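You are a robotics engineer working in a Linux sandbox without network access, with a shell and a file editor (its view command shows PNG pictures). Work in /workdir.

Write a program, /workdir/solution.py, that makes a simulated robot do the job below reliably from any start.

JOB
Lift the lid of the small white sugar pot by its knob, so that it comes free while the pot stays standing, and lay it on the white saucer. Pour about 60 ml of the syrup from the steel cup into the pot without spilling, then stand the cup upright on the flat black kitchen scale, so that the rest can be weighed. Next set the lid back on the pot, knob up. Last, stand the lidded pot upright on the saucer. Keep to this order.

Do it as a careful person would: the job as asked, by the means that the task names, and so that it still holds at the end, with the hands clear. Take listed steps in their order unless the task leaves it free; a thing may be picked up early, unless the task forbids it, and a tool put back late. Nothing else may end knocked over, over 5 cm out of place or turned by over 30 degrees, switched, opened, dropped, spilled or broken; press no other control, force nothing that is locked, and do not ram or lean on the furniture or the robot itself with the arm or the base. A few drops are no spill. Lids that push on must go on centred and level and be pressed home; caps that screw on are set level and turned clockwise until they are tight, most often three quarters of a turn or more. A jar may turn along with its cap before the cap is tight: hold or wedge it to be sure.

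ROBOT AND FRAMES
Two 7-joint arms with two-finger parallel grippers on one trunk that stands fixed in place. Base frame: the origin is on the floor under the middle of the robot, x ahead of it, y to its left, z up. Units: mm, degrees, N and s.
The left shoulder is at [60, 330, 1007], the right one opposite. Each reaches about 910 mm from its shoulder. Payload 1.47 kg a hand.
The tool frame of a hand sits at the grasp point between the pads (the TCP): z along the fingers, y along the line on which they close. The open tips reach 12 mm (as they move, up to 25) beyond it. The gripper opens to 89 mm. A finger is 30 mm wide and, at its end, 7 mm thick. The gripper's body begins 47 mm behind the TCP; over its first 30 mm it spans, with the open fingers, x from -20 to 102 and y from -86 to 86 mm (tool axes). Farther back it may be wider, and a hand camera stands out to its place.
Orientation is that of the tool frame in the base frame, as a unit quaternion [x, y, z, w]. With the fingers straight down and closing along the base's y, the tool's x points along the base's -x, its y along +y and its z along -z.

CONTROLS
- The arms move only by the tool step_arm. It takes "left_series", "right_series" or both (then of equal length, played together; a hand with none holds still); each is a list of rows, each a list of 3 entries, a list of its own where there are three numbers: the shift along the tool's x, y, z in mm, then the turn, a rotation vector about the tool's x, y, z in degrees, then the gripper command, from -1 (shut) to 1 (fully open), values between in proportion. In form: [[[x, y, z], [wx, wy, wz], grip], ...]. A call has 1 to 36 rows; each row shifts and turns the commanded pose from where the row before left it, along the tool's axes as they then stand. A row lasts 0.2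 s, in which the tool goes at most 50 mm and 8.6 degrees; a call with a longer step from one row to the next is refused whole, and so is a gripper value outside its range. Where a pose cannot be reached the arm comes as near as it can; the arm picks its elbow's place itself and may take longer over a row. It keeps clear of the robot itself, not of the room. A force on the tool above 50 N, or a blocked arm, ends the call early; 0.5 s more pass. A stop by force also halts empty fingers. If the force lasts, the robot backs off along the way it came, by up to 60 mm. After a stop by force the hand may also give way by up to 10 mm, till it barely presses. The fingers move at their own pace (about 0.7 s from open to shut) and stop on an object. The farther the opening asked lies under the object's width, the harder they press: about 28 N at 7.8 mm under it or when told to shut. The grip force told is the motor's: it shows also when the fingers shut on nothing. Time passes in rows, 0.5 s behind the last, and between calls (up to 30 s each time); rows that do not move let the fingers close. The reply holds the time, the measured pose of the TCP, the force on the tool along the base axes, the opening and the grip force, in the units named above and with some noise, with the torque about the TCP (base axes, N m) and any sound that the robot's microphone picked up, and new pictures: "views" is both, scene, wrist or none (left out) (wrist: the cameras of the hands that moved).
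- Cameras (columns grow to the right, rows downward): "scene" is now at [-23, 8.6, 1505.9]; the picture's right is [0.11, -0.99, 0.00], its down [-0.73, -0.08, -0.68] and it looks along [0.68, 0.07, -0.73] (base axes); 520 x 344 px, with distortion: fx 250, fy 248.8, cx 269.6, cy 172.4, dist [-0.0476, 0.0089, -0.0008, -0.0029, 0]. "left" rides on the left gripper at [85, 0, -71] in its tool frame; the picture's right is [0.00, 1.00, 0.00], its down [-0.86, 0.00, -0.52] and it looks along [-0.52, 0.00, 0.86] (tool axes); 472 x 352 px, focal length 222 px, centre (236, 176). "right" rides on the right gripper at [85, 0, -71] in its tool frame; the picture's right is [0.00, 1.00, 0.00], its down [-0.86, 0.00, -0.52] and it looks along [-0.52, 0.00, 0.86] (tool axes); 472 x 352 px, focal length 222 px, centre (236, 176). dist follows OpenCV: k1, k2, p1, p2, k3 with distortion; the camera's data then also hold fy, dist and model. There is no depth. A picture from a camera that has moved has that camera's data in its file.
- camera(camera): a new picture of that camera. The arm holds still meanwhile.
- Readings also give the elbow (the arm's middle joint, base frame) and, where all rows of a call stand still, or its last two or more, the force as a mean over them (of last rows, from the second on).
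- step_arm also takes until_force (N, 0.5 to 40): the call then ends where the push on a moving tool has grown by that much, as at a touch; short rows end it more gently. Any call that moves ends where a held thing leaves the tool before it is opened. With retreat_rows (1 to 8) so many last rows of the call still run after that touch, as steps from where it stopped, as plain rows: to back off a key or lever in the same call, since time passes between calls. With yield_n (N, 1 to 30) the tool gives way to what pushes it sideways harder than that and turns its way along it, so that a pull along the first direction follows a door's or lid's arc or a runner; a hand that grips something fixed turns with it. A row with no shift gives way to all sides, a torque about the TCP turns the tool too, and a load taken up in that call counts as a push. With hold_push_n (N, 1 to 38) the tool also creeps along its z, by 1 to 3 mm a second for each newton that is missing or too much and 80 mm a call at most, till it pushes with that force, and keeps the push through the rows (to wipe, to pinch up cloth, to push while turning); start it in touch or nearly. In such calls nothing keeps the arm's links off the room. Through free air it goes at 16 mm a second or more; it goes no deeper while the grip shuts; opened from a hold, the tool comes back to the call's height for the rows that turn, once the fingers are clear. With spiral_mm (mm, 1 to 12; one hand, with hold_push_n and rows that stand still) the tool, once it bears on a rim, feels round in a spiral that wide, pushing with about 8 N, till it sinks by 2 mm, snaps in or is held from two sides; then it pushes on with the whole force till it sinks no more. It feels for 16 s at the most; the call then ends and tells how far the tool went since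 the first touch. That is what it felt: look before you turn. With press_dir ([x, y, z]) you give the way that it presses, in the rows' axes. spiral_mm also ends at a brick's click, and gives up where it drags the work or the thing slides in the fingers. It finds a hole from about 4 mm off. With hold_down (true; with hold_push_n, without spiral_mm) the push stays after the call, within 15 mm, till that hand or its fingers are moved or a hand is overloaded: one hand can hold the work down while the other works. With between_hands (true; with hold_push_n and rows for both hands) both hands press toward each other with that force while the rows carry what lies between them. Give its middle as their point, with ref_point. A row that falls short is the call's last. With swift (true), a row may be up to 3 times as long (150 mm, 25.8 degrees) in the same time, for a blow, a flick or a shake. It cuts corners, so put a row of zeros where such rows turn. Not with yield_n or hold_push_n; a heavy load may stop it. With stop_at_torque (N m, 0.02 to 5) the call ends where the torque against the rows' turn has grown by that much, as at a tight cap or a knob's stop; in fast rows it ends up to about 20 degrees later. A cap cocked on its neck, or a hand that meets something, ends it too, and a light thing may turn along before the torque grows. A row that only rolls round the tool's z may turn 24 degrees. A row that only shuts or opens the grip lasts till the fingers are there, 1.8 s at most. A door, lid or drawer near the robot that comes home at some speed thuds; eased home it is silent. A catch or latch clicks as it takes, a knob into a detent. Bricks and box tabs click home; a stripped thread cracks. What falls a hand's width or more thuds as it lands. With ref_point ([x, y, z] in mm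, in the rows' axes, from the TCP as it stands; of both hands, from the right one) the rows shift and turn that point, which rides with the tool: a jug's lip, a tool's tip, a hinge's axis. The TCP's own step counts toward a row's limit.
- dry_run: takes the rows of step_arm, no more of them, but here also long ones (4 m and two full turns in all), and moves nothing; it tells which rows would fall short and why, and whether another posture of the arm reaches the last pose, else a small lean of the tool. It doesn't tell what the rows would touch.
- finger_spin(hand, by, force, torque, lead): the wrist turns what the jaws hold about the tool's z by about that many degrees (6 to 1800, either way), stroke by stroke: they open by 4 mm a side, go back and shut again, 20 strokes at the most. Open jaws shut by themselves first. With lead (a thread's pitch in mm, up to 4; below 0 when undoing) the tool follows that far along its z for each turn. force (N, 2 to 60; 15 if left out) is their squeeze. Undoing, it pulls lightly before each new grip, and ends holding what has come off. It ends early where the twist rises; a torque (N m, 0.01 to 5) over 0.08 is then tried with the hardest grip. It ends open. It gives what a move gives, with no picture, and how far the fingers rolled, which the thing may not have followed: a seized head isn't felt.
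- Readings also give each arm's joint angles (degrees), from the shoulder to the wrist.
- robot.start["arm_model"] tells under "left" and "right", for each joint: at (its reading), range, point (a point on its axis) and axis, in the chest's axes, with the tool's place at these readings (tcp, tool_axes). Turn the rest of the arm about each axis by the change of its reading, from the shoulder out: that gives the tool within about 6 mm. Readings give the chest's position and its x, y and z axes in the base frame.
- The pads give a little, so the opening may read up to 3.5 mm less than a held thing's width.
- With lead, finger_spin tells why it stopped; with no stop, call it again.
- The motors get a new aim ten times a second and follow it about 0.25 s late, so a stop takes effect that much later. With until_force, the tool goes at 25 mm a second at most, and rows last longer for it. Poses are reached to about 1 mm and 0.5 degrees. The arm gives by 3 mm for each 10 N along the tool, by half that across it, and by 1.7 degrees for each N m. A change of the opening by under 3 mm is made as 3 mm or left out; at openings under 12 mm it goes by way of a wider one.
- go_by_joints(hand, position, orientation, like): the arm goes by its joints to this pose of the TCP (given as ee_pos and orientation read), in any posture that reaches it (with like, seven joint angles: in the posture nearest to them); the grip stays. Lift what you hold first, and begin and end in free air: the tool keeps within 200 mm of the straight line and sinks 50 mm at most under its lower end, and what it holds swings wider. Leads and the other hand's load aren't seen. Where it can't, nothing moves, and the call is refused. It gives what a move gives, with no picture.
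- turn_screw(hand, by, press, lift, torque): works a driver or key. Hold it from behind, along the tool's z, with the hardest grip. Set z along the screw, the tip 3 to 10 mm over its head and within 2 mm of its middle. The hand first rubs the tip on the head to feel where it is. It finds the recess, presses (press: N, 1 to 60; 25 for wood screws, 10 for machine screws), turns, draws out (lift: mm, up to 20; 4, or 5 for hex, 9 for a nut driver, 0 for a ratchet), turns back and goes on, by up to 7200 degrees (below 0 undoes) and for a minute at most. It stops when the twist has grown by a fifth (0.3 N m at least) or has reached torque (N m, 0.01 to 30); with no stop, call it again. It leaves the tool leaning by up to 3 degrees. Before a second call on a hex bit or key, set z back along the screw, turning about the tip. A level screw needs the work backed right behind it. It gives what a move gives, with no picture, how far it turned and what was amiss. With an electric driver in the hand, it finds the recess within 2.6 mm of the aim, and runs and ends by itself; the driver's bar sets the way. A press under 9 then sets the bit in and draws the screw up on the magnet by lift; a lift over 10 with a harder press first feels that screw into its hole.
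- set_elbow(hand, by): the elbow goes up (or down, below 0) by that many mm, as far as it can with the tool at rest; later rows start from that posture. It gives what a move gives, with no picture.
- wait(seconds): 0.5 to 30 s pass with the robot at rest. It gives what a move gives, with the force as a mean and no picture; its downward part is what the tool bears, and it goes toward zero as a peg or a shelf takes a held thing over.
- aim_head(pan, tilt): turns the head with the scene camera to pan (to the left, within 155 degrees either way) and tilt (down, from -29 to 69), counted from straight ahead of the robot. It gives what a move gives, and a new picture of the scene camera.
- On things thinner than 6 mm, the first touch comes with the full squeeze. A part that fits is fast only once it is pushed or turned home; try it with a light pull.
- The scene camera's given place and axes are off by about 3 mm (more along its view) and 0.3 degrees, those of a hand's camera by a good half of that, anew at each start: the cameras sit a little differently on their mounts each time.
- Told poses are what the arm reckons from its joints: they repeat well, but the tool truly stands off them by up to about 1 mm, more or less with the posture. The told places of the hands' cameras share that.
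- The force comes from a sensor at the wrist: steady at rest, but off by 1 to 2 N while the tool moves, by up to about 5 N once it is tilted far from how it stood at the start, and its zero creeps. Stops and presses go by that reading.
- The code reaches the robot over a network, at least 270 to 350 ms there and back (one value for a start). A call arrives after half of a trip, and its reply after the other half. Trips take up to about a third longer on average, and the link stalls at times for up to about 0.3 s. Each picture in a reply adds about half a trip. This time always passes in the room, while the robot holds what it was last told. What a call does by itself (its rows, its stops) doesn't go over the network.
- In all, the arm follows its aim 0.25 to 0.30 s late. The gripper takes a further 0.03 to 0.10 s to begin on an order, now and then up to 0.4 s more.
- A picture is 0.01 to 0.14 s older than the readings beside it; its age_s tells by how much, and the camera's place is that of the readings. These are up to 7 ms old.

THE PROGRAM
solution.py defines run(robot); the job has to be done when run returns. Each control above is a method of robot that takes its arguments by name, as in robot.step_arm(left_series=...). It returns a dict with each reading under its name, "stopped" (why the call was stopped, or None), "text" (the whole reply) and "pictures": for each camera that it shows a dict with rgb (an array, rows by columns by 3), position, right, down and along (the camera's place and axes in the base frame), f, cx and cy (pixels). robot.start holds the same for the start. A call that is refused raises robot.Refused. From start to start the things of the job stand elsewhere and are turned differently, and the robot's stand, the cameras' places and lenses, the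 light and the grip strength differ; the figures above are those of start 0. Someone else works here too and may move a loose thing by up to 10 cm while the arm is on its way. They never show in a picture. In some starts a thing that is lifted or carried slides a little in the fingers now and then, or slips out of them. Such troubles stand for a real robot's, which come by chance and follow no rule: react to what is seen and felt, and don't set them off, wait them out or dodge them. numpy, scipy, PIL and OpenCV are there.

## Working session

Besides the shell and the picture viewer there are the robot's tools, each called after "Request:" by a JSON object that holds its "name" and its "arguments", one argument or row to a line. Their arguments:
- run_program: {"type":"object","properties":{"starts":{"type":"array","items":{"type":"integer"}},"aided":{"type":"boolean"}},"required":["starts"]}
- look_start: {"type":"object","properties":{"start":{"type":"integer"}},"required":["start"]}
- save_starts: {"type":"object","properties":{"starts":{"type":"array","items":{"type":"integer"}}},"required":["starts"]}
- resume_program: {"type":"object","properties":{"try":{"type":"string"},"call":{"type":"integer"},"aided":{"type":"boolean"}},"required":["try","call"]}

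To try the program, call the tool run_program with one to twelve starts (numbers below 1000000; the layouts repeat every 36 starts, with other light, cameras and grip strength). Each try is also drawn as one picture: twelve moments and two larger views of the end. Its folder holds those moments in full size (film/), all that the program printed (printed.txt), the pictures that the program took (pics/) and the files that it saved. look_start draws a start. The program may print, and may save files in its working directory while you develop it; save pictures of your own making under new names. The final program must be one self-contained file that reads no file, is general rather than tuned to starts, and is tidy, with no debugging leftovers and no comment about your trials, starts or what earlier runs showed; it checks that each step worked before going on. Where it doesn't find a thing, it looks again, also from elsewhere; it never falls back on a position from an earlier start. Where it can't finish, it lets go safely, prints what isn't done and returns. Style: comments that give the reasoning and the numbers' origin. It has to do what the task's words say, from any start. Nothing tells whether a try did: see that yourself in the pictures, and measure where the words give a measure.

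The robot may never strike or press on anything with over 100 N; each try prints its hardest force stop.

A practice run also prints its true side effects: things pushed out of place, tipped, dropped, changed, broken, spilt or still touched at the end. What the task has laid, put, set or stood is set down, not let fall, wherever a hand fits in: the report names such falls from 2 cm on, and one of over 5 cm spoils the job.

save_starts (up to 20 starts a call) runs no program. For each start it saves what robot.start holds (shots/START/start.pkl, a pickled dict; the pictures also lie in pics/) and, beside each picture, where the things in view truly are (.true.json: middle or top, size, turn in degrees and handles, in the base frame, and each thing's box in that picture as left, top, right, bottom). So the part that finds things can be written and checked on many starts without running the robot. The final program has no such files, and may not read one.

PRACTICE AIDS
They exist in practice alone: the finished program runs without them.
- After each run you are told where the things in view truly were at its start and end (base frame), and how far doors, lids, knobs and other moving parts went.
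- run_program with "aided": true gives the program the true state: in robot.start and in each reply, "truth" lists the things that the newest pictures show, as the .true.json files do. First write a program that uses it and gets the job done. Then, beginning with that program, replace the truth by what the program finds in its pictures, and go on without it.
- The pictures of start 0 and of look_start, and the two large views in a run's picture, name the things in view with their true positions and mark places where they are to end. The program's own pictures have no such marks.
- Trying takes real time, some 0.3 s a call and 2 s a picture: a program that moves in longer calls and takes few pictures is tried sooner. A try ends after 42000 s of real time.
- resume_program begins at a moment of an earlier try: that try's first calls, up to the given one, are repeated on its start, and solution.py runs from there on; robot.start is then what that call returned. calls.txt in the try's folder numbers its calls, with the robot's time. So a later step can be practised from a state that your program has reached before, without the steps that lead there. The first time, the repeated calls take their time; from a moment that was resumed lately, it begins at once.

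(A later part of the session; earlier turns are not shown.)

```bash
cd /workdir/dev; sed -n 341,650p p5_job.py; cat dev_tail.py build.sh; cat disp.py pics.py
```

```text
        if hand.slipped:
            things.poses[grasp.name] = things.resting(grasp.name, foot)
            if grasp.name == "pot" and hand.width > grasp.least_width:    # the pads still have its lid
                things.shapes["pot"] = OPEN_POT
                grasp = hand.grasp = grasp.of_lid_alone()
                hand.slipped = False
        if hand.slipped:
            things.fallen |= {grasp.name} - {"cup"}    # the cup's one ring wouldn't tell a lean
            hand.grasp = None
            hand.move([(hand.pose[0] + 40 * UP, hand.pose[1])], 8)    # shut fingers may hang inside it
        else:
            place = self.free_spot(hand)
            self.lower(hand, place, hand.heading_to(place), 10)
            things.poses[grasp.name] = level(place)
        self.let_go(hand)
        self.look_at(hand, grasp.name)


def first_feasible(options, what):
    """Hand, grasp and heading of the cheapest option whose poses the arm can follow."""
    for cost, hand, grasp, heading, poses in sorted(options, key=lambda o: o[0])[:10]:
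        if np.isfinite(cost) and hand.can_follow(poses):
            return hand, grasp, heading
    raise Trouble(f"no arm can take {what} where it has to go")


# ---------------------------------------------------------------- the job

WANTED, CLOSE_ENOUGH = 60.0, 3.5    # ml
POUR_TILTS = (0, 20, 36, 52, 70)    # enough to try a pour out dry


def passes(a, b, point, distance):
    """Whether the straight way from a to b comes within distance of point."""
    return min(apart(p, point) for p in np.linspace(a[:2], b[:2], 30)) < distance


class Job(Handling):
    full = left_over = None    # syrup in the cup, at first and at the last look

    def find_everything(self):
        for hand, heading in zip(self.hands, (-5, 10)):
            hand.unfold(heading)
        self.things.poses.clear()
        self.overview(["cup", "saucer", "scale", "pot"])

    def fetch(self, name, make_grasp, support, height, last_look=45):
        """Takes a thing that is to stand on support, at height over its foot. Gives the hand."""
        def plan(hands):
            return self.transfer_plan(name, make_grasp, self.things.foot(support) + height * UP, hands)

        hand = self.use(plan(self.hands)[0])
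        if apart(self.things.foot(name), self.things.foot(support)) > 60:    # else it is covered
            self.look_at(hand, support)
        self.take(hand, name, plan, last_look)
        return hand

    def check_on_saucer(self, hand, name, within):
        view = hand.view()
        if any(self.things.spot(view, n) is None for n in ("saucer", name)):
            raise Trouble(f"the {name} isn't to be seen on the saucer")
        if apart(self.things.foot(name), self.things.foot("saucer")) > within:
            raise Trouble(f"the {name} isn't in the middle of the saucer")

    def lid_to_saucer(self):
        def seat():
            return self.things.foot("saucer") + LID_ON_SAUCER * UP

        name = "lid" if "lid" in self.things.poses else "pot"
        hand = self.fetch(name, knob_grasp, "saucer", LID_ON_SAUCER)
        heading, view = self.bring(hand, "saucer", seat, 0)
        self.measure_held_lid(hand, view)
        self.put(hand, seat(), heading, 6)
        self.check_on_saucer(hand, "lid", 20)
        if not looks_open(self.look_at(hand, "pot"), self.things.poses["pot"]):
            raise Trouble("the pot isn't to be seen standing open")

    def lid_to_pot(self):
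        def seat():
            return self.things.foot("pot") + LID_ON_POT * UP

        name = "lid" if "lid" in self.things.poses else "pot"
        hand = self.fetch(name, knob_grasp, "pot", LID_ON_POT)
        # The flange has under 2 mm of play, so later tries aim a little to each side.
        for aside, azimuth in ((0, 0), (1.3, 180), (1.3, 0), (1.3, 90), (1.3, -90)):
            heading, view = self.bring(hand, "pot", lambda: seat() + 18 * UP, 75)
            self.measure_held_lid(hand, view)
            over = self.lower(hand, seat() + aside * toward(heading + azimuth), heading)
            if over is not None and over < 3.2:    # on the rim it would stand 5 to 7 mm higher
                break
        else:
            raise Trouble("the lid doesn't sink into the pot")
        self.things.shapes["pot"] = LIDDED_POT
        self.let_go(hand)
        view = hand.view()
        if self.things.spot(view, "pot") is None or looks_open(view, self.things.poses["pot"]):
            raise Trouble("the lid isn't to be seen on the pot")

    def pot_to_saucer(self):
        def seat():
            return self.things.foot("saucer") + WELL_Z * UP

        if "lid" in self.things.poses:
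            self.lid_to_pot()
        hand = self.fetch("pot", pot_grasp, "saucer", WELL_Z, 30)
        heading, view = self.bring(hand, "saucer", seat, 55, 14)
        self.measure_held_lid(hand, view)
        self.put(hand, seat(), heading, 15)    # it may yet slide in the fingers
        self.check_on_saucer(hand, "pot", 10)

    def pour_pose(self, grasp, way, tilt, onset=50):
        """The hand's pose at a tilt; way is (heading, azimuth toward which the cup tilts).

        The cup starts upright beside the pot and leans in, so that well before the onset of the
        flow its lip is 2 mm past the pot's middle: stream and drips cling back along the wall.
        It is always as low as clears the pot by 8 mm.
        """
        heading, azimuth = way
        d = toward(azimuth)
        lean = turn(tilt * np.cross(UP, d))
        back = np.interp(tilt, [0, onset - 14], [POT_BELLY_R + 14, -2])
        foot = self.things.foot("pot") - back * d - lean @ (CUP_R * d + CUP_HEIGHT * UP)
        lift = self.things.lift_needed(grasp.points_at(grasp.pose(foot, heading, lean)), 8, "cup")
        return grasp.pose(foot + lift * UP, heading, lean)

    def pour_ways(self, hand, grasp, cup):
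        """Ways to pour as (cost, way, poses), best first.

        The cup tilts some 65 degrees off the hand's heading. Tilted ahead, it would swing back
        between the pads; straight to the side, drips would run over the lower finger.
        """
        pot, ways = self.things.foot("pot"), []
        for side, slant, off in itertools.product((1, -1), (65, 72, 50), span(40, 20)):
            azimuth = hand.heading_to(pot) + side * 90 + off
            way = azimuth - side * slant, azimuth
            poses = [self.pour_pose(grasp, way, tilt) for tilt in POUR_TILTS]
            start = grasp.thing_at(poses[0])[0]
            lip = grasp.body_at(poses[3])[:20, 2].min()
            # Lifting the cup across the pot, to it or on to the scale, is best avoided.
            crossings = sum(passes(start, end, pot, 90) for end in (cup, self.things.pan()))
            cost = (reach_cost(hand, poses) + abs(slant - 66) / 2 + abs(off) / 8 + 8 * crossings
                    + (lip - COUNTER_Z - 85) / 3)
            ways.append((cost, way, poses))
        return sorted((w for w in ways if np.isfinite(w[0])), key=lambda w: w[0])

    def cup_plan(self, hands):
        """The hand, grasp and heading for the cup, tried out dry as far as the scale."""
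        options, pan = [], self.things.pan()
        for hand, pitch in itertools.product(hands, (45, 38, 52, 58, 64)):
            grasp = cup_grasp(pitch)
            cost, heading = self.free_heading(hand, grasp, "cup")
            start = self.pose_on("cup", grasp, heading)
            end = grasp.pose(pan + 15 * UP, hand.heading_to(pan))
            cost += reach_cost(hand, [end]) + abs(pitch - 45) / 2
            if np.isfinite(cost):
                options += [(cost + more, hand, grasp, heading,
                             [backed(start, 120), start, *poses, *poses[2::-2], end])
                            for more, _, poses in self.pour_ways(hand, grasp, self.things.foot("cup"))[:2]]
        return first_feasible(options, "the cup")

    def take_cup(self):
        hand = self.use(self.cup_plan(self.hands)[0])
        self.look_at(hand, "scale")
        self.take(hand, "cup", self.cup_plan, 60)
        return hand

    def read_held_cup(self, hand):
        """Measures the nearly upright cup in the hand, and the syrup in it."""
        for _ in range(3):
            self.robot.wait(seconds=1.5)    # the surface comes to rest
            foot, frame = hand.grasp.thing_at(hand.pose)
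            rim, axis, depth, *scores = read_cup(hand.view(), foot + CUP_HEIGHT * frame[:, 2])
            if min(scores) < 0.4:
                continue
            hand.grasp.learn(hand.pose, rim - CUP_HEIGHT * axis, axis)
            if axis[2] > np.cos(np.radians(4)):
                self.left_over = volume_at(depth)
                return
            self.carry(hand, foot, azimuth_of(frame[:, 0]))    # rights it
        raise Trouble("the syrup's level can't be read")

    def still_in_place(self, hand):
        """Whether the tilted cup sits in the fingers as before, and the pot under it."""
        view = hand.view().without(hand.grasp.body_at(hand.pose))
        foot, frame = hand.grasp.thing_at(hand.pose)
        rim = foot + CUP_HEIGHT * frame[:, 2]
        seen, score = find_rim(view, rim, frame[:, 2], 5)
        pose, pot_score, _ = settle(view, OPEN_POT, self.things.poses["pot"], 7, 0.4)
        return (score > 0.4 and np.linalg.norm(seen - rim) < 4 and pot_score > 0.28
                and apart(pose, self.things.poses["pot"]) < 7)

    def tip(self, hand, way, last_tilt):
        """Tilts the cup to last_tilt and back, checking on the way. Tells whether it got there."""
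        grasp, onset = hand.grasp, tilt_keeping(self.left_over)

        def lean(start, end, speed, spin):
            tilts = np.linspace(start, end, int(abs(end - start) / 2) + 2)[1:]
            hand.move([self.pour_pose(grasp, way, t, onset) for t in tilts], speed, spin)

        tilt, fine = onset - 7, True
        lean(0, tilt, 12, 3)
        # About 3 degrees (15 ml) between two looks, slowly, so that the stream stays thin.
        for goal in np.linspace(onset, last_tilt, int((last_tilt - onset) / 3) + 2)[1:]:
            fine = self.still_in_place(hand)
            if not fine:
                break
            lean(tilt, goal, 4, 0.7)
            tilt = goal
        if fine:
            self.robot.wait(seconds=4.0)    # the stream runs out
        lean(tilt, onset - 10, 10, 4)
        self.robot.wait(seconds=1.5)        # the last drop falls while the lip is over the pot
        lean(onset - 10, 0, 12, 3)
        return fine

    def beside_pot(self, hand):
        """Brings the upright cup to where the pour starts, with the pot in sight. Gives the way."""
        for _ in range(4):
            ways = self.pour_ways(hand, hand.grasp, hand.grasp.thing_at(hand.pose)[0])
            _, way, poses = next((w for w in ways[:6] if hand.can_follow(w[2])), (0, None, None))
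            if way is None:
                raise Trouble("the pot is out of reach for pouring")
            self.carry(hand, hand.grasp.thing_at(poses[0])[0], way[0], 14)
            view = hand.view().without(hand.grasp.body_at(hand.pose))
            self.things.notice_moves(view, "pot")
            off = self.things.spot(view, "pot", 0.4)
            if off is None:
                self.bring(hand, "pot", lambda: self.things.foot("pot"), 110, 14)
            elif off < 6:
                return way
        raise Trouble("the pot doesn't stay in its place")

    def syrup_to_pot(self):
        """Pours by the model, reads the level, and tops up by what is missing."""
        hand = self.take_cup()
        way, bias = None, 0.0
        for _ in range(7):
            if way is None:
                way = self.beside_pot(hand)
                self.read_held_cup(hand)
            if self.full is None:
                self.full = self.left_over
            rest = max(self.full - WANTED, 0)
            if self.left_over < rest + CLOSE_ENOUGH:
                return
            before = hand.grasp.axes
            got_there = self.tip(hand, way, tilt_keeping(rest) + bias)
            self.read_held_cup(hand)
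            # What is left tells how far the tilt is off the model, unless the cup has swung.
            if not got_there:
                way = None
            elif Rotation.from_matrix(before.T @ hand.grasp.axes).magnitude() < np.radians(2.5):
                bias += min(tilt_keeping(rest) - tilt_keeping(self.left_over), 1.5)
        raise Trouble("the pouring doesn't get done")

    def cup_to_scale(self):
        things = self.things
        hand = next((h for h in self.hands if h.grasp), None) or self.take_cup()
        heading, _ = self.bring(hand, "scale", things.pan, 70, 14)
        self.read_held_cup(hand)
        self.put(hand, things.pan(), heading, 8)
        view = self.look_at(hand, "scale")
        # Within 35 mm, the cup's whole foot is on the 140 mm pan.
        if things.spot(view, "cup") is None or apart(things.foot("cup"), things.pan()) > 35:
            raise Trouble("the cup isn't to be seen on the scale's pan")

    def attempt(self, step):
        """Runs a step, up to five times, freeing the hands between; tells whether it got done."""
        for _ in range(5):
            if self.succeeds(step):
                return True
            for hand in self.hands:
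                any(self.succeeds(lambda: self.free_hand(hand)) for _ in range(3))
        return False

    def succeeds(self, action):
        try:
            action()
            return True
        except (Trouble, self.robot.Refused) as trouble:
            print("Trouble:", trouble)
            return False

    def work(self):
        steps = [("finding the things", self.find_everything),
                 ("laying the lid on the saucer", self.lid_to_saucer),
                 ("pouring the syrup", self.syrup_to_pot),
                 ("standing the cup on the scale", self.cup_to_scale),
                 ("setting the lid on the pot", self.lid_to_pot),
                 ("standing the pot on the saucer", self.pot_to_saucer)]
        while steps and self.attempt(steps[0][1]):
            steps.pop(0)
        for hand in self.hands:
            self.succeeds(hand.park)
        if steps:
            print("Not done:", ", ".join(what for what, _ in steps))
        else:
            print(f"Done, with about {self.full - self.left_over:.0f} ml poured.")


def run(robot):
    Job(robot).work()


# ---- dev logging only
import time as _time, functools as _ft, pickle as _pk
np.set_printoptions(precision=1, suppress=True, linewidth=200)
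_T = {'t': 0, 'truth': {}, 'n': 0, 'pic': 0, 'rec': [], 'now': {}}
_NAMES = {'pot': 'sugar bowl', 'lid': 'sugar bowl lid', 'cup': 'steel grounds cup', 'saucer': 'saucer', 'scale': 'kitchen scale'}
def _tr(name):
    t = _T['now'].get(_NAMES.get(name))
    return '' if not t else f" T{[round(v) for v in t['centre'][:2]]+[round(t['foot_top_z'][0])]}t{t['tilt']}"
def _log(*a): print(f"{_T['t']:.0f}s c{_T['n']} p{_T['pic']}", *a)
class _Spy:
    def __init__(s, r): s._r = r; s.start = r.start; s.Refused = r.Refused
    def __getattr__(s, k):
        f = getattr(s._r, k)
        def g(**kw):
            o = f(**kw); _T['n'] += 1; _T['t'] = o.get('t', _T['t']); _T['pic'] += len(o.get('pictures') or {})
            if o.get('pictures'):
                _T['now'] = {t['name']: t for t in o.get('truth') or []}
                held = [h.grasp.name for h in _T['job'].hands if h.grasp]
                for n, full in _NAMES.items():
                    a, b = _T['truth'].get(full), _T['now'].get(full)
                    if a and b and n not in _T.get('held', []) + held and not (n == 'lid' and 'pot' in _T.get('held', []) + held) and apart(a['centre'], b['centre']) > 3:
                        _log('MOVED', n, a['centre'], b['centre'], 'tilt', b['tilt'])
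                _T['held'] = held
                _T['truth'].update(_T['now'])
            if o.get('stopped') and 'as much as' not in o['stopped']: _log('STOP', o['stopped'])
            if k == 'dry_run' and 'short' in o['text']: _log('dry', o['text'][:200])
            for key in o:
                if 'sound' in key or 'heard' in key: _log('SOUND', key, o[key])
            for h in ('left', 'right'):
                if h + '_elbow' in o and o[h + '_elbow'][2] < 1060: _log('LOW ELBOW', h, o[h + '_elbow'])
            return o
        return g
def _wrap(cls, name, fmt):
    f = getattr(cls, name) if cls else globals()[name]
    def g(*a, **k):
        r = f(*a, **k)
        m = fmt(r, *a, **k)
        if m: _log(name, m)
        return r
    setattr(cls, name, g) if cls else globals().__setitem__(name, g)
_S = {}
_wrap(Handling, '__init__', lambda r, s, robot: _T.__setitem__('job', s))
def _vw(r, h):
    j = _T['job']
    _T['rec'].append(dict(pic=_T['pic'], side=h.side, width=h.width, mount=h.mount_error, pose=h.pose, truth=_T['now'], poses=dict(j.things.poses), open=j.things.shapes['pot'] is OPEN_POT,
        grasp=h.grasp and (h.grasp.name, h.grasp.axes, h.grasp.offset, h.grasp.body_at(h.pose)), force=h.reply[h.side + '_wrist_force']))
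_wrap(Hand, 'view', _vw)
_wrap(None, 'settle', lambda r, v, sh, p, slack, need=.6: _S.__setitem__('l', _S.get('l', []) + [(*r, sh)]))
def _sp(r, s, v, name, need=.6, sure=0):
    l = [x for x in _S.pop('l', []) if x[3] is s.shapes[name]]
    m = [x for x in l if np.array_equal(x[0], s.poses[name])] or sorted(l, key=lambda x: -x[1])
    t = _T['now'].get(_NAMES[name]); e = f" err {apart(t['centre'], s.poses[name]):.1f}" if t else ''
    return f"{name}{'(other)' if sure else ''} off {r if r is None else round(r,1)} {s.poses[name][:4]}{np.degrees(s.poses[name][4:]) if s.poses[name][4] else ''} sc {m[0][1]:.2f} seen {m[0][2]:.2f}" + _tr(name) + e
_wrap(None, 'settle_leaning', lambda r, v, sh, *a: _S.__setitem__('l', _S.get('l', []) + [(*r, 9, sh)]))
_wrap(Things, 'spot', _sp)
_wrap(None, 'looks_open', lambda r, v, p: __import__('sys')._getframe(2).f_code.co_name != 'without_twins' and f"{r} {darker_inside(v, ring(p[None,:3]+POT_HEIGHT*UP, POT_MOUTH_R - 0.7)[0], p[None,:3]+POT_HEIGHT*UP, 2.5)[0]:.2f}")
_wrap(Job, 'overview', lambda r, s, *a, **k: (_S.clear(), ' '.join(f'{n}{p[:4]}' for n, p in s.things.poses.items()))[1])
_wrap(Job, 'lower', lambda r, s, h, g, *a: f"{h.grasp.name} over {r if r is None else round(r,1)} dxy {(h.grasp.thing_at(h.pose)[0]-g)[:2]} F {h.reply[h.side+'_wrist_force']} w {h.width}")
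_wrap(Job, 'take', lambda r, s, h, *a, **k: f"{h.side} {h.grasp.name} w {h.width} gf {h.reply[h.side+'_gripper_force']} pitch {np.degrees(np.arccos(-h.pose[1][2,2])):.0f} spare {h.spare_reach(h.pose):.0f} q {h.reply[h.side+'_joint angles']} mount {h.mount_error}")
_wrap(None, 'find_held_lid', lambda r, v, foot, sunk: f"shift {r[0]-foot} sc {r[1]:.2f} foot {r[0]} w {[h.width for h in _T['job'].hands if h.grasp]}" + _tr('lid'))
_wrap(None, 'read_cup', lambda r, v, rim: f"shift {r[0]-rim} tilt {np.degrees(r[1][:2])} depth {r[2]:.1f} V {volume_at(r[2]):.1f} sc {r[3]:.2f} {r[4]:.2f} foot {r[0]-CUP_HEIGHT*r[1]}" + _tr('cup'))
_wrap(None, 'find_rim', lambda r, v, rim, ax, slack: _S.__setitem__('rim', f"rim {np.linalg.norm(r[0]-rim):.1f} sc {r[1]:.2f} tilt {np.degrees(np.arccos(ax[2])):.1f}"))
_wrap(Job, 'still_in_place', lambda r, s, h: f"{r} {_S['rim']} pot {apart(_S['l'][-1][0], s.things.poses['pot']):.1f} sc {_S['l'][-1][1]:.2f} lip z {h.grasp.body_at(h.pose)[:20,2].min():.0f} q6 {h.reply[h.side+'_joint angles'][5]}" + _tr('cup'))
_wrap(Job, 'tip', lambda r, s, h, way, t: f"{r} way {np.array(way)} radial {h.heading_to(s.things.poses['pot']):.0f} to {t:.1f}")
_ti = Trouble.__init__
Trouble.__init__ = lambda s, *a: (_ti(s, *a), _log('TROUBLE', *a))[0]
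_run = run
def run(robot):
    import io, contextlib, traceback
    buf = io.StringIO()
    with contextlib.redirect_stdout(buf):
        try: _run(_Spy(robot))
        except Exception: print(traceback.format_exc())
    open('dev.log', 'w').write(buf.getvalue()); _pk.dump(_T['rec'], open('rec.pkl', 'wb'))
    for l in buf.getvalue().splitlines():
        if 'TROUBLE' in l or 'MOVED' in l or not (l[:1].isdigit() or l.startswith('Trouble')): print(l[:130])
#!/bin/bash
cd /workdir/dev
cat p1_head.py p2_see.py p3_cup.py p4_arm.py p5_job.py > ../solution.py
[ "$1" = dev ] && cat dev_tail.py >> ../solution.py
python3 -c "exec(open('../solution.py').read())" && wc -l ../solution.py
# crops of the scale's display after the cup was put on it
from recs import *
import sys,re
ims=[]; seen=set()
for r in recs(sys.argv[1]):
    if r['run'] in seen or r['held'] or 'cup' not in r['poses'] or r['poses']['cup'][2]<910: continue
    v=View(load(r['file'])); p=r['poses']['scale']
    c=p[:3]+18*UP
    if not (0<v.project(c)[0]<472 and 0<v.project(c)[1]<330): continue
    seen.add(r['run'])
    s=1 if SCALE.pan(v,p)@toward(p[3])<c@toward(p[3]) else -1
    a=s*toward(p[3]); b=np.cross(UP,a)
    u,w=np.meshgrid(np.arange(-45,45,.5),np.arange(-18,18,.5))
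    im=sample(load(r['file']),c+(DISPLAY_AT+w[...,None])*a+u[...,None]*b)
    im=np.clip(im*(200/np.percentile(im,90)),0,255).astype(np.uint8)
    log=open(f"/workdir/runs/{r['run']}/dev.log").read(); V=re.findall(r' V ([\d.]+)',log)
    im=np.pad(im,((16,0),(0,4),(0,0))).copy(); cv2.putText(im,f"{r['run'][9:]}: {V[0]}>{V[-1]}",(2,12),0,.45,(0,255,0)); ims.append(im)
while len(ims)%6: ims.append(0*ims[0])
save(np.vstack([np.hstack(ims[i:i+6]) for i in range(0,len(ims),6)]))
from recs import *
import sys
ims=[]
for a in sys.argv[2:]:
    run,ns=a.split(':')
    files=[f for f in sorted(glob.glob(f'/workdir/runs/{run}/pics/*.png'),key=lambda f:int(f.split('/')[-1].split('_')[0])) if '/000_' not in f]
    for n in ns.split(','):
        im=cv2.resize(load(files[int(n)-1])['rgb'],(566,422),interpolation=cv2.INTER_CUBIC); cv2.putText(im,run[4:]+' p'+n,(5,20),0,.6,(0,255,0),2); ims.append(im)
c=int(sys.argv[1])
while len(ims)%c: ims.append(0*ims[0])
save(np.vstack([np.hstack(ims[i:i+c]) for i in range(0,len(ims),c)]))
```

Request:
{"name": "run_program", "arguments": {
  "starts": [2,6,34,43,44,46],
  "aided": true
}}

```text
start 2: the program ran to its end; ended at 221 s after 116 calls; force stops 0; side effects: none; picture: runs/012_start2/film.png
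truly, at the start (base frame, mm): sugar bowl lid middle [680.0, 250.0, 976.0], turned 0.0 degrees; saucer middle [628.0, 417.0, 910.0], turned 43.0 degrees; steel grounds cup middle [476.0, 187.0, 943.0], turned 145.0 degrees; sugar bowl middle [680.0, 250.0, 932.0], turned 0.0 degrees; kitchen scale pan top [612.0, -120.0, 918.0], turned 90.0 degrees; kitchen scale middle [630.0, -120.0, 909.0], turned 90.0 degrees
truly, at the end (base frame, mm): sugar bowl lid middle [622.0, 416.0, 982.0], turned 17.0 degrees; saucer middle [628.0, 417.0, 910.0], turned 43.0 degrees; steel grounds cup middle [613.0, -119.0, 961.0], turned 122.0 degrees; sugar bowl middle [621.0, 417.0, 939.0], turned 17.0 degrees; kitchen scale pan top [612.0, -120.0, 918.0], turned 90.0 degrees
truly, parts that move: kitchen scale tare button slides from 0 (shut) to 2 (open) mm: -0 at the start, -0 to -0 on the way, -0 at the end; top near back drawers near drawer slides from 0 (shut) to 475 (open) mm: 0 at the start, 0 to 0 on the way, 0 at the end; second near back drawers near drawer slides from 0 (shut) to 475 (open) mm: 0 at the start, 0 to 0 on the way, 0 at the end
Done, with about 66 ml poured.

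start 6: the program ran to its end; ended at 222 s after 116 calls; force stops 0; side effects: none; picture: runs/012_start6/film.png
truly, at the start (base frame, mm): sugar bowl lid middle [581.0, 100.0, 976.0], turned 0.0 degrees; saucer middle [680.0, 280.0, 910.0], turned -33.0 degrees; steel grounds cup middle [752.0, -100.0, 943.0], turned 115.0 degrees; sugar bowl middle [581.0, 100.0, 932.0], turned 0.0 degrees; kitchen scale pan top [513.0, -270.0, 918.0], turned 90.0 degrees; kitchen scale middle [531.0, -270.0, 909.0], turned 90.0 degrees
truly, at the end (base frame, mm): sugar bowl lid middle [680.0, 280.0, 982.0], turned 18.0 degrees; saucer middle [680.0, 280.0, 910.0], turned -33.0 degrees; steel grounds cup middle [516.0, -270.0, 961.0], turned 95.0 degrees; sugar bowl middle [679.0, 281.0, 939.0], turned 19.0 degrees; kitchen scale pan top [513.0, -270.0, 918.0], turned 90.0 degrees; kitchen scale middle [531.0, -270.0, 909.0], turned 90.0 degrees
truly, parts that move: kitchen scale tare button slides from 0 (shut) to 2 (open) mm: -0 at the start, -0 to -0 on the way, -0 at the end; top near back drawers near drawer slides from 0 (shut) to 475 (open) mm: 0 at the start, 0 to 0 on the way, 0 at the end; second near back drawers near drawer slides from 0 (shut) to 475 (open) mm: 0 at the start, 0 to 0 on the way, 0 at the end
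Done, with about 57 ml poured.

start 34: the program ran to its end; ended at 218 s after 117 calls; force stops 0; side effects: none; picture: runs/012_start34/film.png
truly, at the start (base frame, mm): sugar bowl lid middle [320.0, 461.0, 976.0], turned 45.0 degrees; saucer middle [137.0, 595.0, 910.0], turned 140.0 degrees; steel grounds cup middle [632.0, 465.0, 943.0], turned 128.0 degrees; sugar bowl middle [320.0, 461.0, 932.0], turned 45.0 degrees; kitchen scale pan top [533.0, 151.0, 918.0], turned 135.0 degrees; kitchen scale middle [546.0, 164.0, 909.0], turned 135.0 degrees; kitchen scale tare button middle [568.0, 264.0, 919.0], slid to -0.0 (shut 0.0, open 2.0)
truly, at the end (base frame, mm): sugar bowl lid middle [138.0, 597.0, 982.0], turned 90.0 degrees; saucer middle [137.0, 595.0, 910.0], turned 140.0 degrees; steel grounds cup middle [536.0, 151.0, 961.0], turned 94.0 degrees; sugar bowl middle [138.0, 597.0, 939.0], turned 91.0 degrees; kitchen scale pan top [533.0, 151.0, 918.0], turned 135.0 degrees; paper cup middle [369.0, 793.0, 956.0], turned 45.0 degrees
truly, parts that move: kitchen scale tare button slides from 0 (shut) to 2 (open) mm: -0 at the start, -0 to -0 on the way, -0 at the end; top near back drawers near drawer slides from 0 (shut) to 475 (open) mm: 0 at the start, 0 to 0 on the way, 0 at the end; second near back drawers near drawer slides from 0 (shut) to 475 (open) mm: 0 at the start, 0 to 0 on the way, 0 at the end
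Done, with about 56 ml poured.

start 43: the program ran to its end; ended at 233 s after 117 calls; force stops 0; side effects: none; picture: runs/012_start43/film.png
truly, at the start (base frame, mm): sugar bowl lid middle [555.0, 150.0, 976.0], turned 0.0 degrees; saucer middle [610.0, 362.0, 910.0], turned 102.0 degrees; steel grounds cup middle [693.0, 92.0, 943.0], turned 27.0 degrees; sugar bowl middle [555.0, 150.0, 932.0], turned 0.0 degrees; kitchen scale pan top [487.0, -220.0, 918.0], turned 90.0 degrees; kitchen scale middle [505.0, -220.0, 909.0], turned 90.0 degrees; kitchen scale tare button middle [591.0, -165.0, 919.0], slid to -0.0 (shut 0.0, open 2.0)
truly, at the end (base frame, mm): sugar bowl lid middle [611.0, 362.0, 982.0], turned 22.0 degrees; saucer middle [610.0, 362.0, 910.0], turned 102.0 degrees; steel grounds cup middle [487.0, -218.0, 961.0], turned -3.0 degrees; sugar bowl middle [613.0, 363.0, 939.0], turned 22.0 degrees; kitchen scale pan top [487.0, -220.0, 918.0], turned 90.0 degrees; kitchen scale middle [505.0, -220.0, 909.0], turned 90.0 degrees
truly, parts that move: kitchen scale tare button slides from 0 (shut) to 2 (open) mm: -0 at the start, -0 to -0 on the way, -0 at the end; top near back drawers near drawer slides from 0 (shut) to 475 (open) mm: 0 at the start, 0 to 0 on the way, 0 at the end; second near back drawers near drawer slides from 0 (shut) to 475 (open) mm: 0 at the start, 0 to 0 on the way, 0 at the end
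Done, with about 56 ml poured.

start 44: the program ran to its end; ended at 410 s after 206 calls; force stops 0; side effects: sugar bowl tipped; saucer was pushed out of place; sugar bowl lid was dropped, not set down; picture: runs/012_start44/film.png
truly, at the start (base frame, mm): sugar bowl lid middle [680.0, 289.0, 976.0], turned 0.0 degrees; saucer middle [728.0, 576.0, 910.0], turned -59.0 degrees; steel grounds cup middle [638.0, 118.0, 943.0], turned 107.0 degrees; sugar bowl middle [680.0, 289.0, 932.0], turned 0.0 degrees; kitchen scale pan top [612.0, -81.0, 918.0], turned 90.0 degrees; kitchen scale middle [630.0, -81.0, 909.0], turned 90.0 degrees
truly, at the end (base frame, mm): sugar bowl lid middle [548.0, 100.0, 918.0], turned -22.0 degrees; saucer middle [700.0, 578.0, 910.0], turned 6.0 degrees; steel grounds cup middle [613.0, -80.0, 961.0], turned 91.0 degrees; sugar bowl middle [464.0, 139.0, 941.0], turned -3.0 degrees; kitchen scale pan top [612.0, -81.0, 918.0], turned 90.0 degrees
truly, parts that move: kitchen scale tare button slides from 0 (shut) to 2 (open) mm: -0 at the start, -0 to -0 on the way, -0 at the end; top near back drawers near drawer slides from 0 (shut) to 475 (open) mm: 0 at the start, 0 to 0 on the way, 0 at the end; second near back drawers near drawer slides from 0 (shut) to 475 (open) mm: 0 at the start, 0 to 0 on the way, 0 at the end
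178s c89 p30 TROUBLE the lid slipped out of the fingers
188s c95 p31 MOVED lid [729.0, 576.0, 924.0] [696.0, 488.0, 930.0] tilt 26
247s c129 p41 TROUBLE the pot slipped out of the fingers
253s c131 p41 TROUBLE the left arm fell short
255s c132 p41 TROUBLE the left arm fell short
261s c134 p41 TROUBLE the left arm fell short
264s c136 p41 TROUBLE the left arm fell short
271s c138 p41 TROUBLE stopped in row 8 (left hand): the arm was blocked; the commanded pose is now the measured one
275s c140 p41 TROUBLE stopped in row 8 (left hand): the arm was blocked; the commanded pose is now the measured one
279s c142 p41 TROUBLE the left arm fell short
282s c144 p41 TROUBLE the left arm fell short
288s c146 p41 TROUBLE stopped in row 8 (left hand): the arm was blocked; the commanded pose is now the measured one
292s c148 p41 TROUBLE stopped in row 8 (left hand): the arm was blocked; the commanded pose is now the measured one
296s c150 p41 TROUBLE stopped in row 8 (left hand): the arm was blocked; the commanded pose is now the measured one
299s c153 p42 MOVED pot [680.0, 289.0, 932.0] [665.0, 554.0, 1031.0] tilt 13
299s c153 p42 MOVED saucer [728.0, 576.0, 910.0] [700.0, 578.0, 910.0] tilt 0
301s c155 p43 MOVED pot [665.0, 554.0, 1031.0] [637.0, 553.0, 1031.0] tilt 13
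304s c158 p44 MOVED pot [637.0, 553.0, 1031.0] [618.0, 324.0, 1046.0] tilt 14
307s c160 p45 MOVED pot [618.0, 324.0, 1046.0] [575.0, 325.0, 1137.0] tilt 13
314s c163 p46 MOVED pot [575.0, 325.0, 1137.0] [448.0, 297.0, 1227.0] tilt 8
325s c168 p49 MOVED pot [448.0, 297.0, 1227.0] [337.0, 607.0, 1228.0] tilt 9
337s c173 p52 MOVED pot [337.0, 607.0, 1228.0] [400.0, 135.0, 1223.0] tilt 13
337s c175 p54 TROUBLE not found: pot
352s c177 p54 TROUBLE the lid slipped out of the fingers
362s c183 p55 MOVED pot [400.0, 135.0, 1223.0] [464.0, 139.0, 941.0] tilt 60
402s c204 p66 TROUBLE not found: pot
Not done: standing the pot on the saucer

start 46: the program ran to its end; ended at 270 s after 128 calls; force stops 0; side effects: none; picture: runs/012_start46/film.png
truly, at the start (base frame, mm): sugar bowl lid middle [760.0, 100.0, 976.0], turned 0.0 degrees; saucer middle [775.0, 418.0, 910.0], turned -158.0 degrees; steel grounds cup middle [711.0, -94.0, 943.0], turned 129.0 degrees; sugar bowl middle [760.0, 100.0, 932.0], turned 0.0 degrees; kitchen scale pan top [692.0, -270.0, 918.0], turned 90.0 degrees
truly, at the end (base frame, mm): sugar bowl lid middle [777.0, 417.0, 982.0], turned 23.0 degrees; saucer middle [775.0, 418.0, 910.0], turned -158.0 degrees; steel grounds cup middle [691.0, -270.0, 961.0], turned 133.0 degrees; sugar bowl middle [777.0, 418.0, 939.0], turned 25.0 degrees; kitchen scale pan top [692.0, -270.0, 918.0], turned 90.0 degrees
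truly, parts that move: kitchen scale tare button slides from 0 (shut) to 2 (open) mm: -0 at the start, -0 to -0 on the way, -0 at the end; top near back drawers near drawer slides from 0 (shut) to 475 (open) mm: 0 at the start, 0 to 0 on the way, 0 at the end; second near back drawers near drawer slides from 0 (shut) to 475 (open) mm: 0 at the start, 0 to 0 on the way, 0 at the end
Done, with about 63 ml poured.
```

```bash
cd /workdir; cut -c1-230 runs/012_start44/dev.log | sed -n 1,110p
```

```text
11s c7 p3 overview cup[636.7 118.3 900.   -2.6] saucer[730.7 575.2 900.    1.1] scale[628.2 -80.7 900.    0.2] pot[681.8 287.3 900.   -0.3]
30s c11 p4 spot saucer off 1.9 [728.9 575.1 900.   -0.1] sc 0.90 seen 1.00 T[728, 576, 900]t0 err 1.2
34s c14 p5 spot pot off 1.4 [680.4 287.1 900.    2.1] sc 0.80 seen 1.00 T[680, 289, 900]t0 err 2.0
37s c16 p6 spot pot off 1.1 [680.6 288.2 900.   -0.8] sc 0.77 seen 1.00 T[680, 289, 900]t0 err 1.1
41s c18 p7 spot pot off 0.7 [680.8 287.5 900.   -1.1] sc 0.69 seen 1.00 T[680, 289, 900]t0 err 1.7
44s c19 p7 take left lid w 20.0 gf 28.0 pitch 25 spare 162 q [5.7, 10.7, -2.1, 106.1, 0.9, 38.3, -0.5] mount [-0.2  0.5 -0.4]
49s c21 p8 spot saucer off 0.4 [729.3 575.  900.   -0.4] sc 0.92 seen 0.71 T[728, 576, 900]t0 err 1.6
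49s c21 p8 find_held_lid shift [-0.7  0.8 -0.6] sc 0.90 foot [729.5 575.5 930.7] w [20.0] T[729, 577, 931]t0
56s c24 p8 lower lid over -0.1 dxy [1.2 0.4] F [0.0, -0.2, 0.0] w 20.0
62s c28 p9 spot saucer off 0.4 [729.3 575.5 900.   -0.2] sc 0.93 seen 1.00 T[728, 576, 900]t0 err 1.5
62s c28 p9 spot lid off 1.0 [730.2 575.5 906.1  -0.8] sc 0.88 seen 1.00 T[729, 576, 906]t0 err 1.3
65s c30 p10 spot pot off 0.6 [680.6 288.1 900.   -2. ] sc 0.95 seen 1.00 T[680, 289, 900]t0 err 1.1
65s c30 p10 looks_open True 0.97
70s c33 p11 spot scale off 3.5 [630.7 -83.2 900.   -0.1] sc 0.99 seen 1.00 T[630, -81, 900]t0 err 2.3
73s c36 p12 spot cup off 3.4 [639.5 116.4 900.   -0.6] sc 0.97 seen 1.00 T[638, 118, 900]t0 err 2.2
76s c38 p13 spot cup off 0.2 [639.3 116.4 900.   -0.1] sc 0.97 seen 1.00 T[638, 118, 900]t0 err 2.1
81s c40 p14 spot cup off 0.2 [639.2 116.2 900.   -0.3] sc 0.98 seen 0.58 T[638, 118, 900]t0 err 2.2
83s c41 p14 take left cup w 68.8 gf 28.0 pitch 45 spare 265 q [16.7, 9.8, 2.0, 130.8, -9.0, -5.5, 7.7] mount [-0.2  0.5 -0.4]
87s c44 p15 spot pot off 0.1 [680.7 288.  900.   -2. ] sc 0.75 seen 0.86 T[680, 289, 900]t0 err 1.3
90s c46 p16 read_cup shift [-1.1 -0.3  0.1] tilt [-0.5 -0.8] depth 36.8 V 148.7 sc 0.95 0.87 foot [674.3 193.6 916.2] T[673, 194, 916]t0
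96s c48 p17 still_in_place True rim 1.2 sc 0.94 tilt 41.2 pot 3.8 sc 0.66 lip z 1017 q6 20.4 T[676, 236, 945]t42
101s c50 p18 still_in_place True rim 0.6 sc 0.94 tilt 50.9 pot 2.7 sc 0.50 lip z 1006 q6 26.0 T[676, 236, 942]t52
103s c52 p19 still_in_place True rim 0.5 sc 0.94 tilt 53.1 pot 2.7 sc 0.45 lip z 1004 q6 28.5 T[677, 237, 943]t54
105s c54 p20 still_in_place True rim 0.8 sc 0.94 tilt 55.5 pot 2.6 sc 0.44 lip z 1003 q6 30.6 T[676, 237, 944]t56
108s c56 p21 still_in_place True rim 1.3 sc 0.93 tilt 58.0 pot 2.9 sc 0.36 lip z 1000 q6 31.9 T[677, 237, 945]t59
124s c61 p21 tip True way [21.1 86.1] radial -4 to 60.4
126s c63 p22 read_cup shift [ 0.2 -0.2 -0.3] tilt [ 0.2 -0.2] depth 54.6 V 88.6 sc 0.95 0.89 foot [674.7 193.8 907.5] T[674, 195, 907]t0
133s c65 p23 spot scale off 0.6 [631.2 -82.8 900.   -0.3] sc 0.99 seen 0.77 T[630, -81, 900]t0 err 2.2
136s c67 p24 read_cup shift [ 4.5 -3.1  2. ] tilt [ 3.8 -1.7] depth 54.0 V 90.6 sc 0.94 0.89 foot [555.5 -41.9 933.7] T[557, -41, 930]t4
141s c70 p25 read_cup shift [ 2.9 -2.4  1.7] tilt [ 2.9 -2.5] depth 53.9 V 91.0 sc 1.00 0.90 foot [555.8 -40.5 934.1] T[557, -40, 930]t5
150s c72 p25 lower cup over 0.4 dxy [ 0.7 -0.6] F [0.1, 0.0, -0.5] w 67.7
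158s c77 p26 spot scale off 0.6 [630.6 -83.  900.   -0.1] sc 0.99 seen 1.00 T[630, -81, 900]t0 err 2.1
158s c77 p26 spot cup off 1.6 [614.5 -83.6 918.    2.7] sc 0.90 seen 1.00 T[613, -80, 918]t0 err 3.9
162s c80 p27 spot pot off 0.1 [680.8 288.  900.   -2. ] sc 0.94 seen 1.00 T[680, 289, 900]t0 err 1.3
166s c83 p28 spot lid off 0.5 [729.9 575.  906.1  -0.8] sc 0.88 seen 1.00 T[729, 576, 906]t0 err 1.3
169s c85 p29 spot lid off 0.6 [730.5 575.1 906.1  -0.2] sc 0.94 seen 1.00 T[729, 576, 906]t0 err 1.7
173s c87 p30 spot lid off 0.3 [730.6 574.9 906.2  -0.2] sc 0.78 seen 1.00 T[729, 576, 906]t0 err 2.0
175s c88 p30 take left lid w 19.6 gf 27.9 pitch 25 spare 92 q [-5.0, 33.0, -19.7, 84.5, 16.8, 39.8, -10.2] mount [-0.2  0.5 -0.4]
178s c89 p30 STOP stopped in row 9 (left hand): the held thing left the tool; the commanded pose is now the measured one
178s c89 p30 TROUBLE the lid slipped out of the fingers
Trouble: the lid slipped out of the fingers
188s c95 p31 MOVED lid [729.0, 576.0, 924.0] [696.0, 488.0, 930.0] tilt 26
188s c95 p31 spot lid off 12.8 [699.9 493.8 913.3   0. ][-10.  -25.2] sc 0.89 seen 9.00 T[696, 488, 890]t26 err 6.9
192s c98 p32 spot pot off 0.3 [680.6 288.  900.   -2. ] sc 0.95 seen 1.00 T[680, 289, 900]t0 err 1.2
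197s c101 p33 spot lid off 1.0 [699.1 494.3 914.8   0. ][-10.6 -24.9] sc 0.81 seen 9.00 T[696, 488, 890]t26 err 7.0
199s c103 p34 spot lid off 0.3 [699.4 494.2 914.3   0. ][ -7.4 -24.6] sc 0.84 seen 9.00 T[696, 488, 890]t26 err 7.1
203s c105 p35 spot lid off 0.5 [699.  494.6 913.3   0. ][ -7.2 -23.5] sc 0.76 seen 9.00 T[696, 488, 890]t26 err 7.2
207s c107 p35 take left lid w 19.6 gf 28.3 pitch 48 spare 156 q [6.7, 23.3, -10.6, 100.5, -56.2, 46.8, 92.4] mount [-0.2  0.5 -0.4]
213s c109 p36 spot pot off 0.2 [680.4 287.9 900.   -2. ] sc 0.81 seen 0.89 T[680, 289, 900]t0 err 1.2
213s c109 p36 find_held_lid shift [-0.2  0.4 -1.1] sc 0.80 foot [605.8 293.3 975. ] w [19.6] T[605, 295, 975]t2
221s c112 p36 lower lid over -0.8 dxy [ 0.3 -1.1] F [0.2, -0.2, -0.3] w 19.6
227s c116 p37 spot pot off 0.2 [680.4 287.7 900.    1.3] sc 0.84 seen 1.00 T[680, 289, 900]t0 err 1.4
227s c116 p37 looks_open False 0.01
231s c119 p38 spot saucer off 0.6 [728.8 575.4 900.    0. ] sc 0.88 seen 1.00 T[728, 576, 900]t0 err 1.0
234s c122 p39 spot pot off 0.3 [680.1 287.7 900.   -0.1] sc 0.90 seen 1.00 T[680, 289, 900]t0 err 1.3
237s c124 p40 spot pot off 0.2 [680.1 287.5 900.   -1.2] sc 0.65 seen 1.00 T[680, 289, 900]t0 err 1.5
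241s c126 p41 spot pot off 2.5 [682.6 286.9 900.    2.2] sc 0.59 seen 0.64 T[680, 289, 900]t0 err 3.3
245s c128 p41 take left pot w 86.0 gf 28.2 pitch 25 spare 174 q [-3.7, 15.4, 8.1, 109.2, -3.8, 30.2, 2.7] mount [-0.2  0.5 -0.4]
247s c129 p41 STOP stopped in row 5 (left hand): the held thing left the tool; the commanded pose is now the measured one
247s c129 p41 TROUBLE the pot slipped out of the fingers
Trouble: the pot slipped out of the fingers
253s c131 p41 TROUBLE the left arm fell short
Trouble: the left arm fell short
255s c132 p41 TROUBLE the left arm fell short
Trouble: the left arm fell short
261s c134 p41 TROUBLE the left arm fell short
Trouble: the left arm fell short
264s c136 p41 TROUBLE the left arm fell short
Trouble: the left arm fell short
271s c138 p41 STOP stopped in row 8 (left hand): the arm was blocked; the commanded pose is now the measured one
271s c138 p41 TROUBLE stopped in row 8 (left hand): the arm was blocked; the commanded pose is now the measured one
Trouble: stopped in row 8 (left hand): the arm was blocked; the commanded pose is now the measured one
275s c140 p41 STOP stopped in row 8 (left hand): the arm was blocked; the commanded pose is now the measured one
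275s c140 p41 TROUBLE stopped in row 8 (left hand): the arm was blocked; the commanded pose is now the measured one
Trouble: stopped in row 8 (left hand): the arm was blocked; the commanded pose is now the measured one
279s c142 p41 TROUBLE the left arm fell short
Trouble: the left arm fell short
282s c144 p41 TROUBLE the left arm fell short
Trouble: the left arm fell short
288s c146 p41 STOP stopped in row 8 (left hand): the arm was blocked; the commanded pose is now the measured one
288s c146 p41 TROUBLE stopped in row 8 (left hand): the arm was blocked; the commanded pose is now the measured one
Trouble: stopped in row 8 (left hand): the arm was blocked; the commanded pose is now the measured one
292s c148 p41 STOP stopped in row 8 (left hand): the arm was blocked; the commanded pose is now the measured one
292s c148 p41 TROUBLE stopped in row 8 (left hand): the arm was blocked; the commanded pose is now the measured one
Trouble: stopped in row 8 (left hand): the arm was blocked; the commanded pose is now the measured one
296s c150 p41 STOP stopped in row 8 (left hand): the arm was blocked; the commanded pose is now the measured one
296s c150 p41 TROUBLE stopped in row 8 (left hand): the arm was blocked; the commanded pose is now the measured one
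Trouble: stopped in row 8 (left hand): the arm was blocked; the commanded pose is now the measured one
299s c153 p42 MOVED pot [680.0, 289.0, 932.0] [665.0, 554.0, 1031.0] tilt 13
299s c153 p42 MOVED saucer [728.0, 576.0, 910.0] [700.0, 578.0, 910.0] tilt 0
299s c153 p42 spot saucer off 27.5 [701.3 577.4 900.   -0.2] sc 0.75 seen 1.00 T[700, 578, 900]t0 err 1.5
301s c155 p43 MOVED pot [665.0, 554.0, 1031.0] [637.0, 553.0, 1031.0] tilt 13
301s c155 p43 spot saucer off 0.3 [701.1 577.5 900.   -0.1] sc 0.68 seen 1.00 T[700, 578, 900]t0 err 1.2
304s c158 p44 MOVED pot [637.0, 553.0, 1031.0] [618.0, 324.0, 1046.0] tilt 14
304s c158 p44 spot pot off None [681.7 322.5 900.    0. ] sc 0.26 seen 0.97 T[618, 324, 1001]t14 err 63.7
307s c160 p45 MOVED pot [618.0, 324.0, 1046.0] [575.0, 325.0, 1137.0] tilt 13
307s c160 p45 spot pot off None [681.7 322.5 900.    0. ] sc 0.22 seen 0.78 T[575, 325, 1092]t13 err 106.7
314s c163 p46 MOVED pot [575.0, 325.0, 1137.0] [448.0, 297.0, 1227.0] tilt 8
325s c168 p49 MOVED pot [448.0, 297.0, 1227.0] [337.0, 607.0, 1228.0] tilt 9
337s c173 p52 MOVED pot [337.0, 607.0, 1228.0] [400.0, 135.0, 1223.0] tilt 13
337s c175 p54 TROUBLE not found: pot
Trouble: not found: pot
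352s c177 p54 STOP stopped in row 9 (left hand): the held thing left the tool; the commanded pose is now the measured one
352s c177 p54 TROUBLE the lid slipped out of the fingers
Trouble: the lid slipped out of the fingers
362s c183 p55 MOVED pot [400.0, 135.0, 1223.0] [464.0, 139.0, 941.0] tilt 60
362s c183 p55 spot lid off 23.7 [548.9  98.6 900.    0. ] sc 0.92 seen 9.00 T[548, 100, 900]t0 err 1.6
370s c187 p56 spot pot off None [681.7 322.5 900.    0. ] sc 0.30 seen 0.68 T[464, 139, 879]t60 err 284.7
372s c189 p57 spot pot off None [681.7 322.5 900.    0. ] sc 0.35 seen 0.69 T[464, 139, 879]t60 err 284.7
402s c204 p66 TROUBLE not found: pot
```

View /workdir/runs/012_start44/film.png

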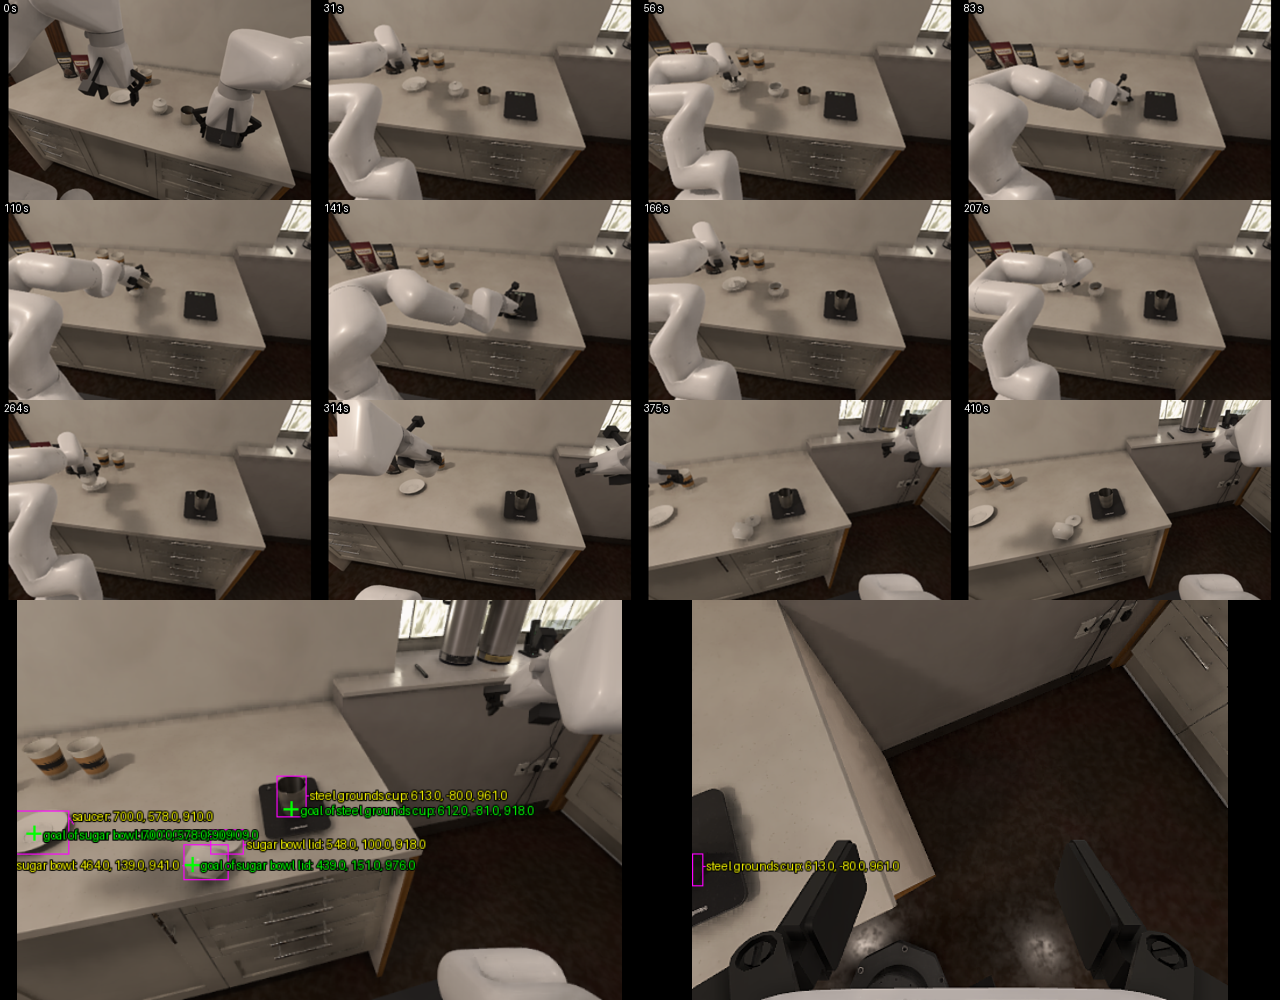

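```bash
cd /workdir; ls runs/012_start44; sed -n 126,153p runs/012_start44/calls.txt | cut -c1-420
```

```text
calls.txt
dev.log
film
film.png
pics
printed.txt
rec.pkl
solution.py
126 241.0 s camera
127 242.9 s step_arm
128 244.9 s step_arm
129 246.7 s step_arm
130 248.8 s step_arm
131 252.8 s step_arm
132 255.4 s step_arm
133 257.5 s step_arm
134 261.0 s step_arm
135 261.4 s dry_run
136 264.5 s step_arm
137 268.0 s step_arm
138 271.0 s step_arm
139 272.3 s step_arm
140 275.3 s step_arm
141 276.5 s step_arm
142 279.0 s step_arm
143 279.4 s dry_run
144 281.5 s step_arm
145 284.8 s step_arm
146 287.8 s step_arm
147 289.1 s step_arm
148 292.1 s step_arm
149 293.4 s step_arm
150 296.4 s step_arm
151 296.8 s dry_run
152 298.9 s step_arm
153 299.2 s camera
```

```bash
cd /workdir/dev; python3 pics.py 3 012_start44:40,41,42,43,44,46
```

```text
(no output)
```

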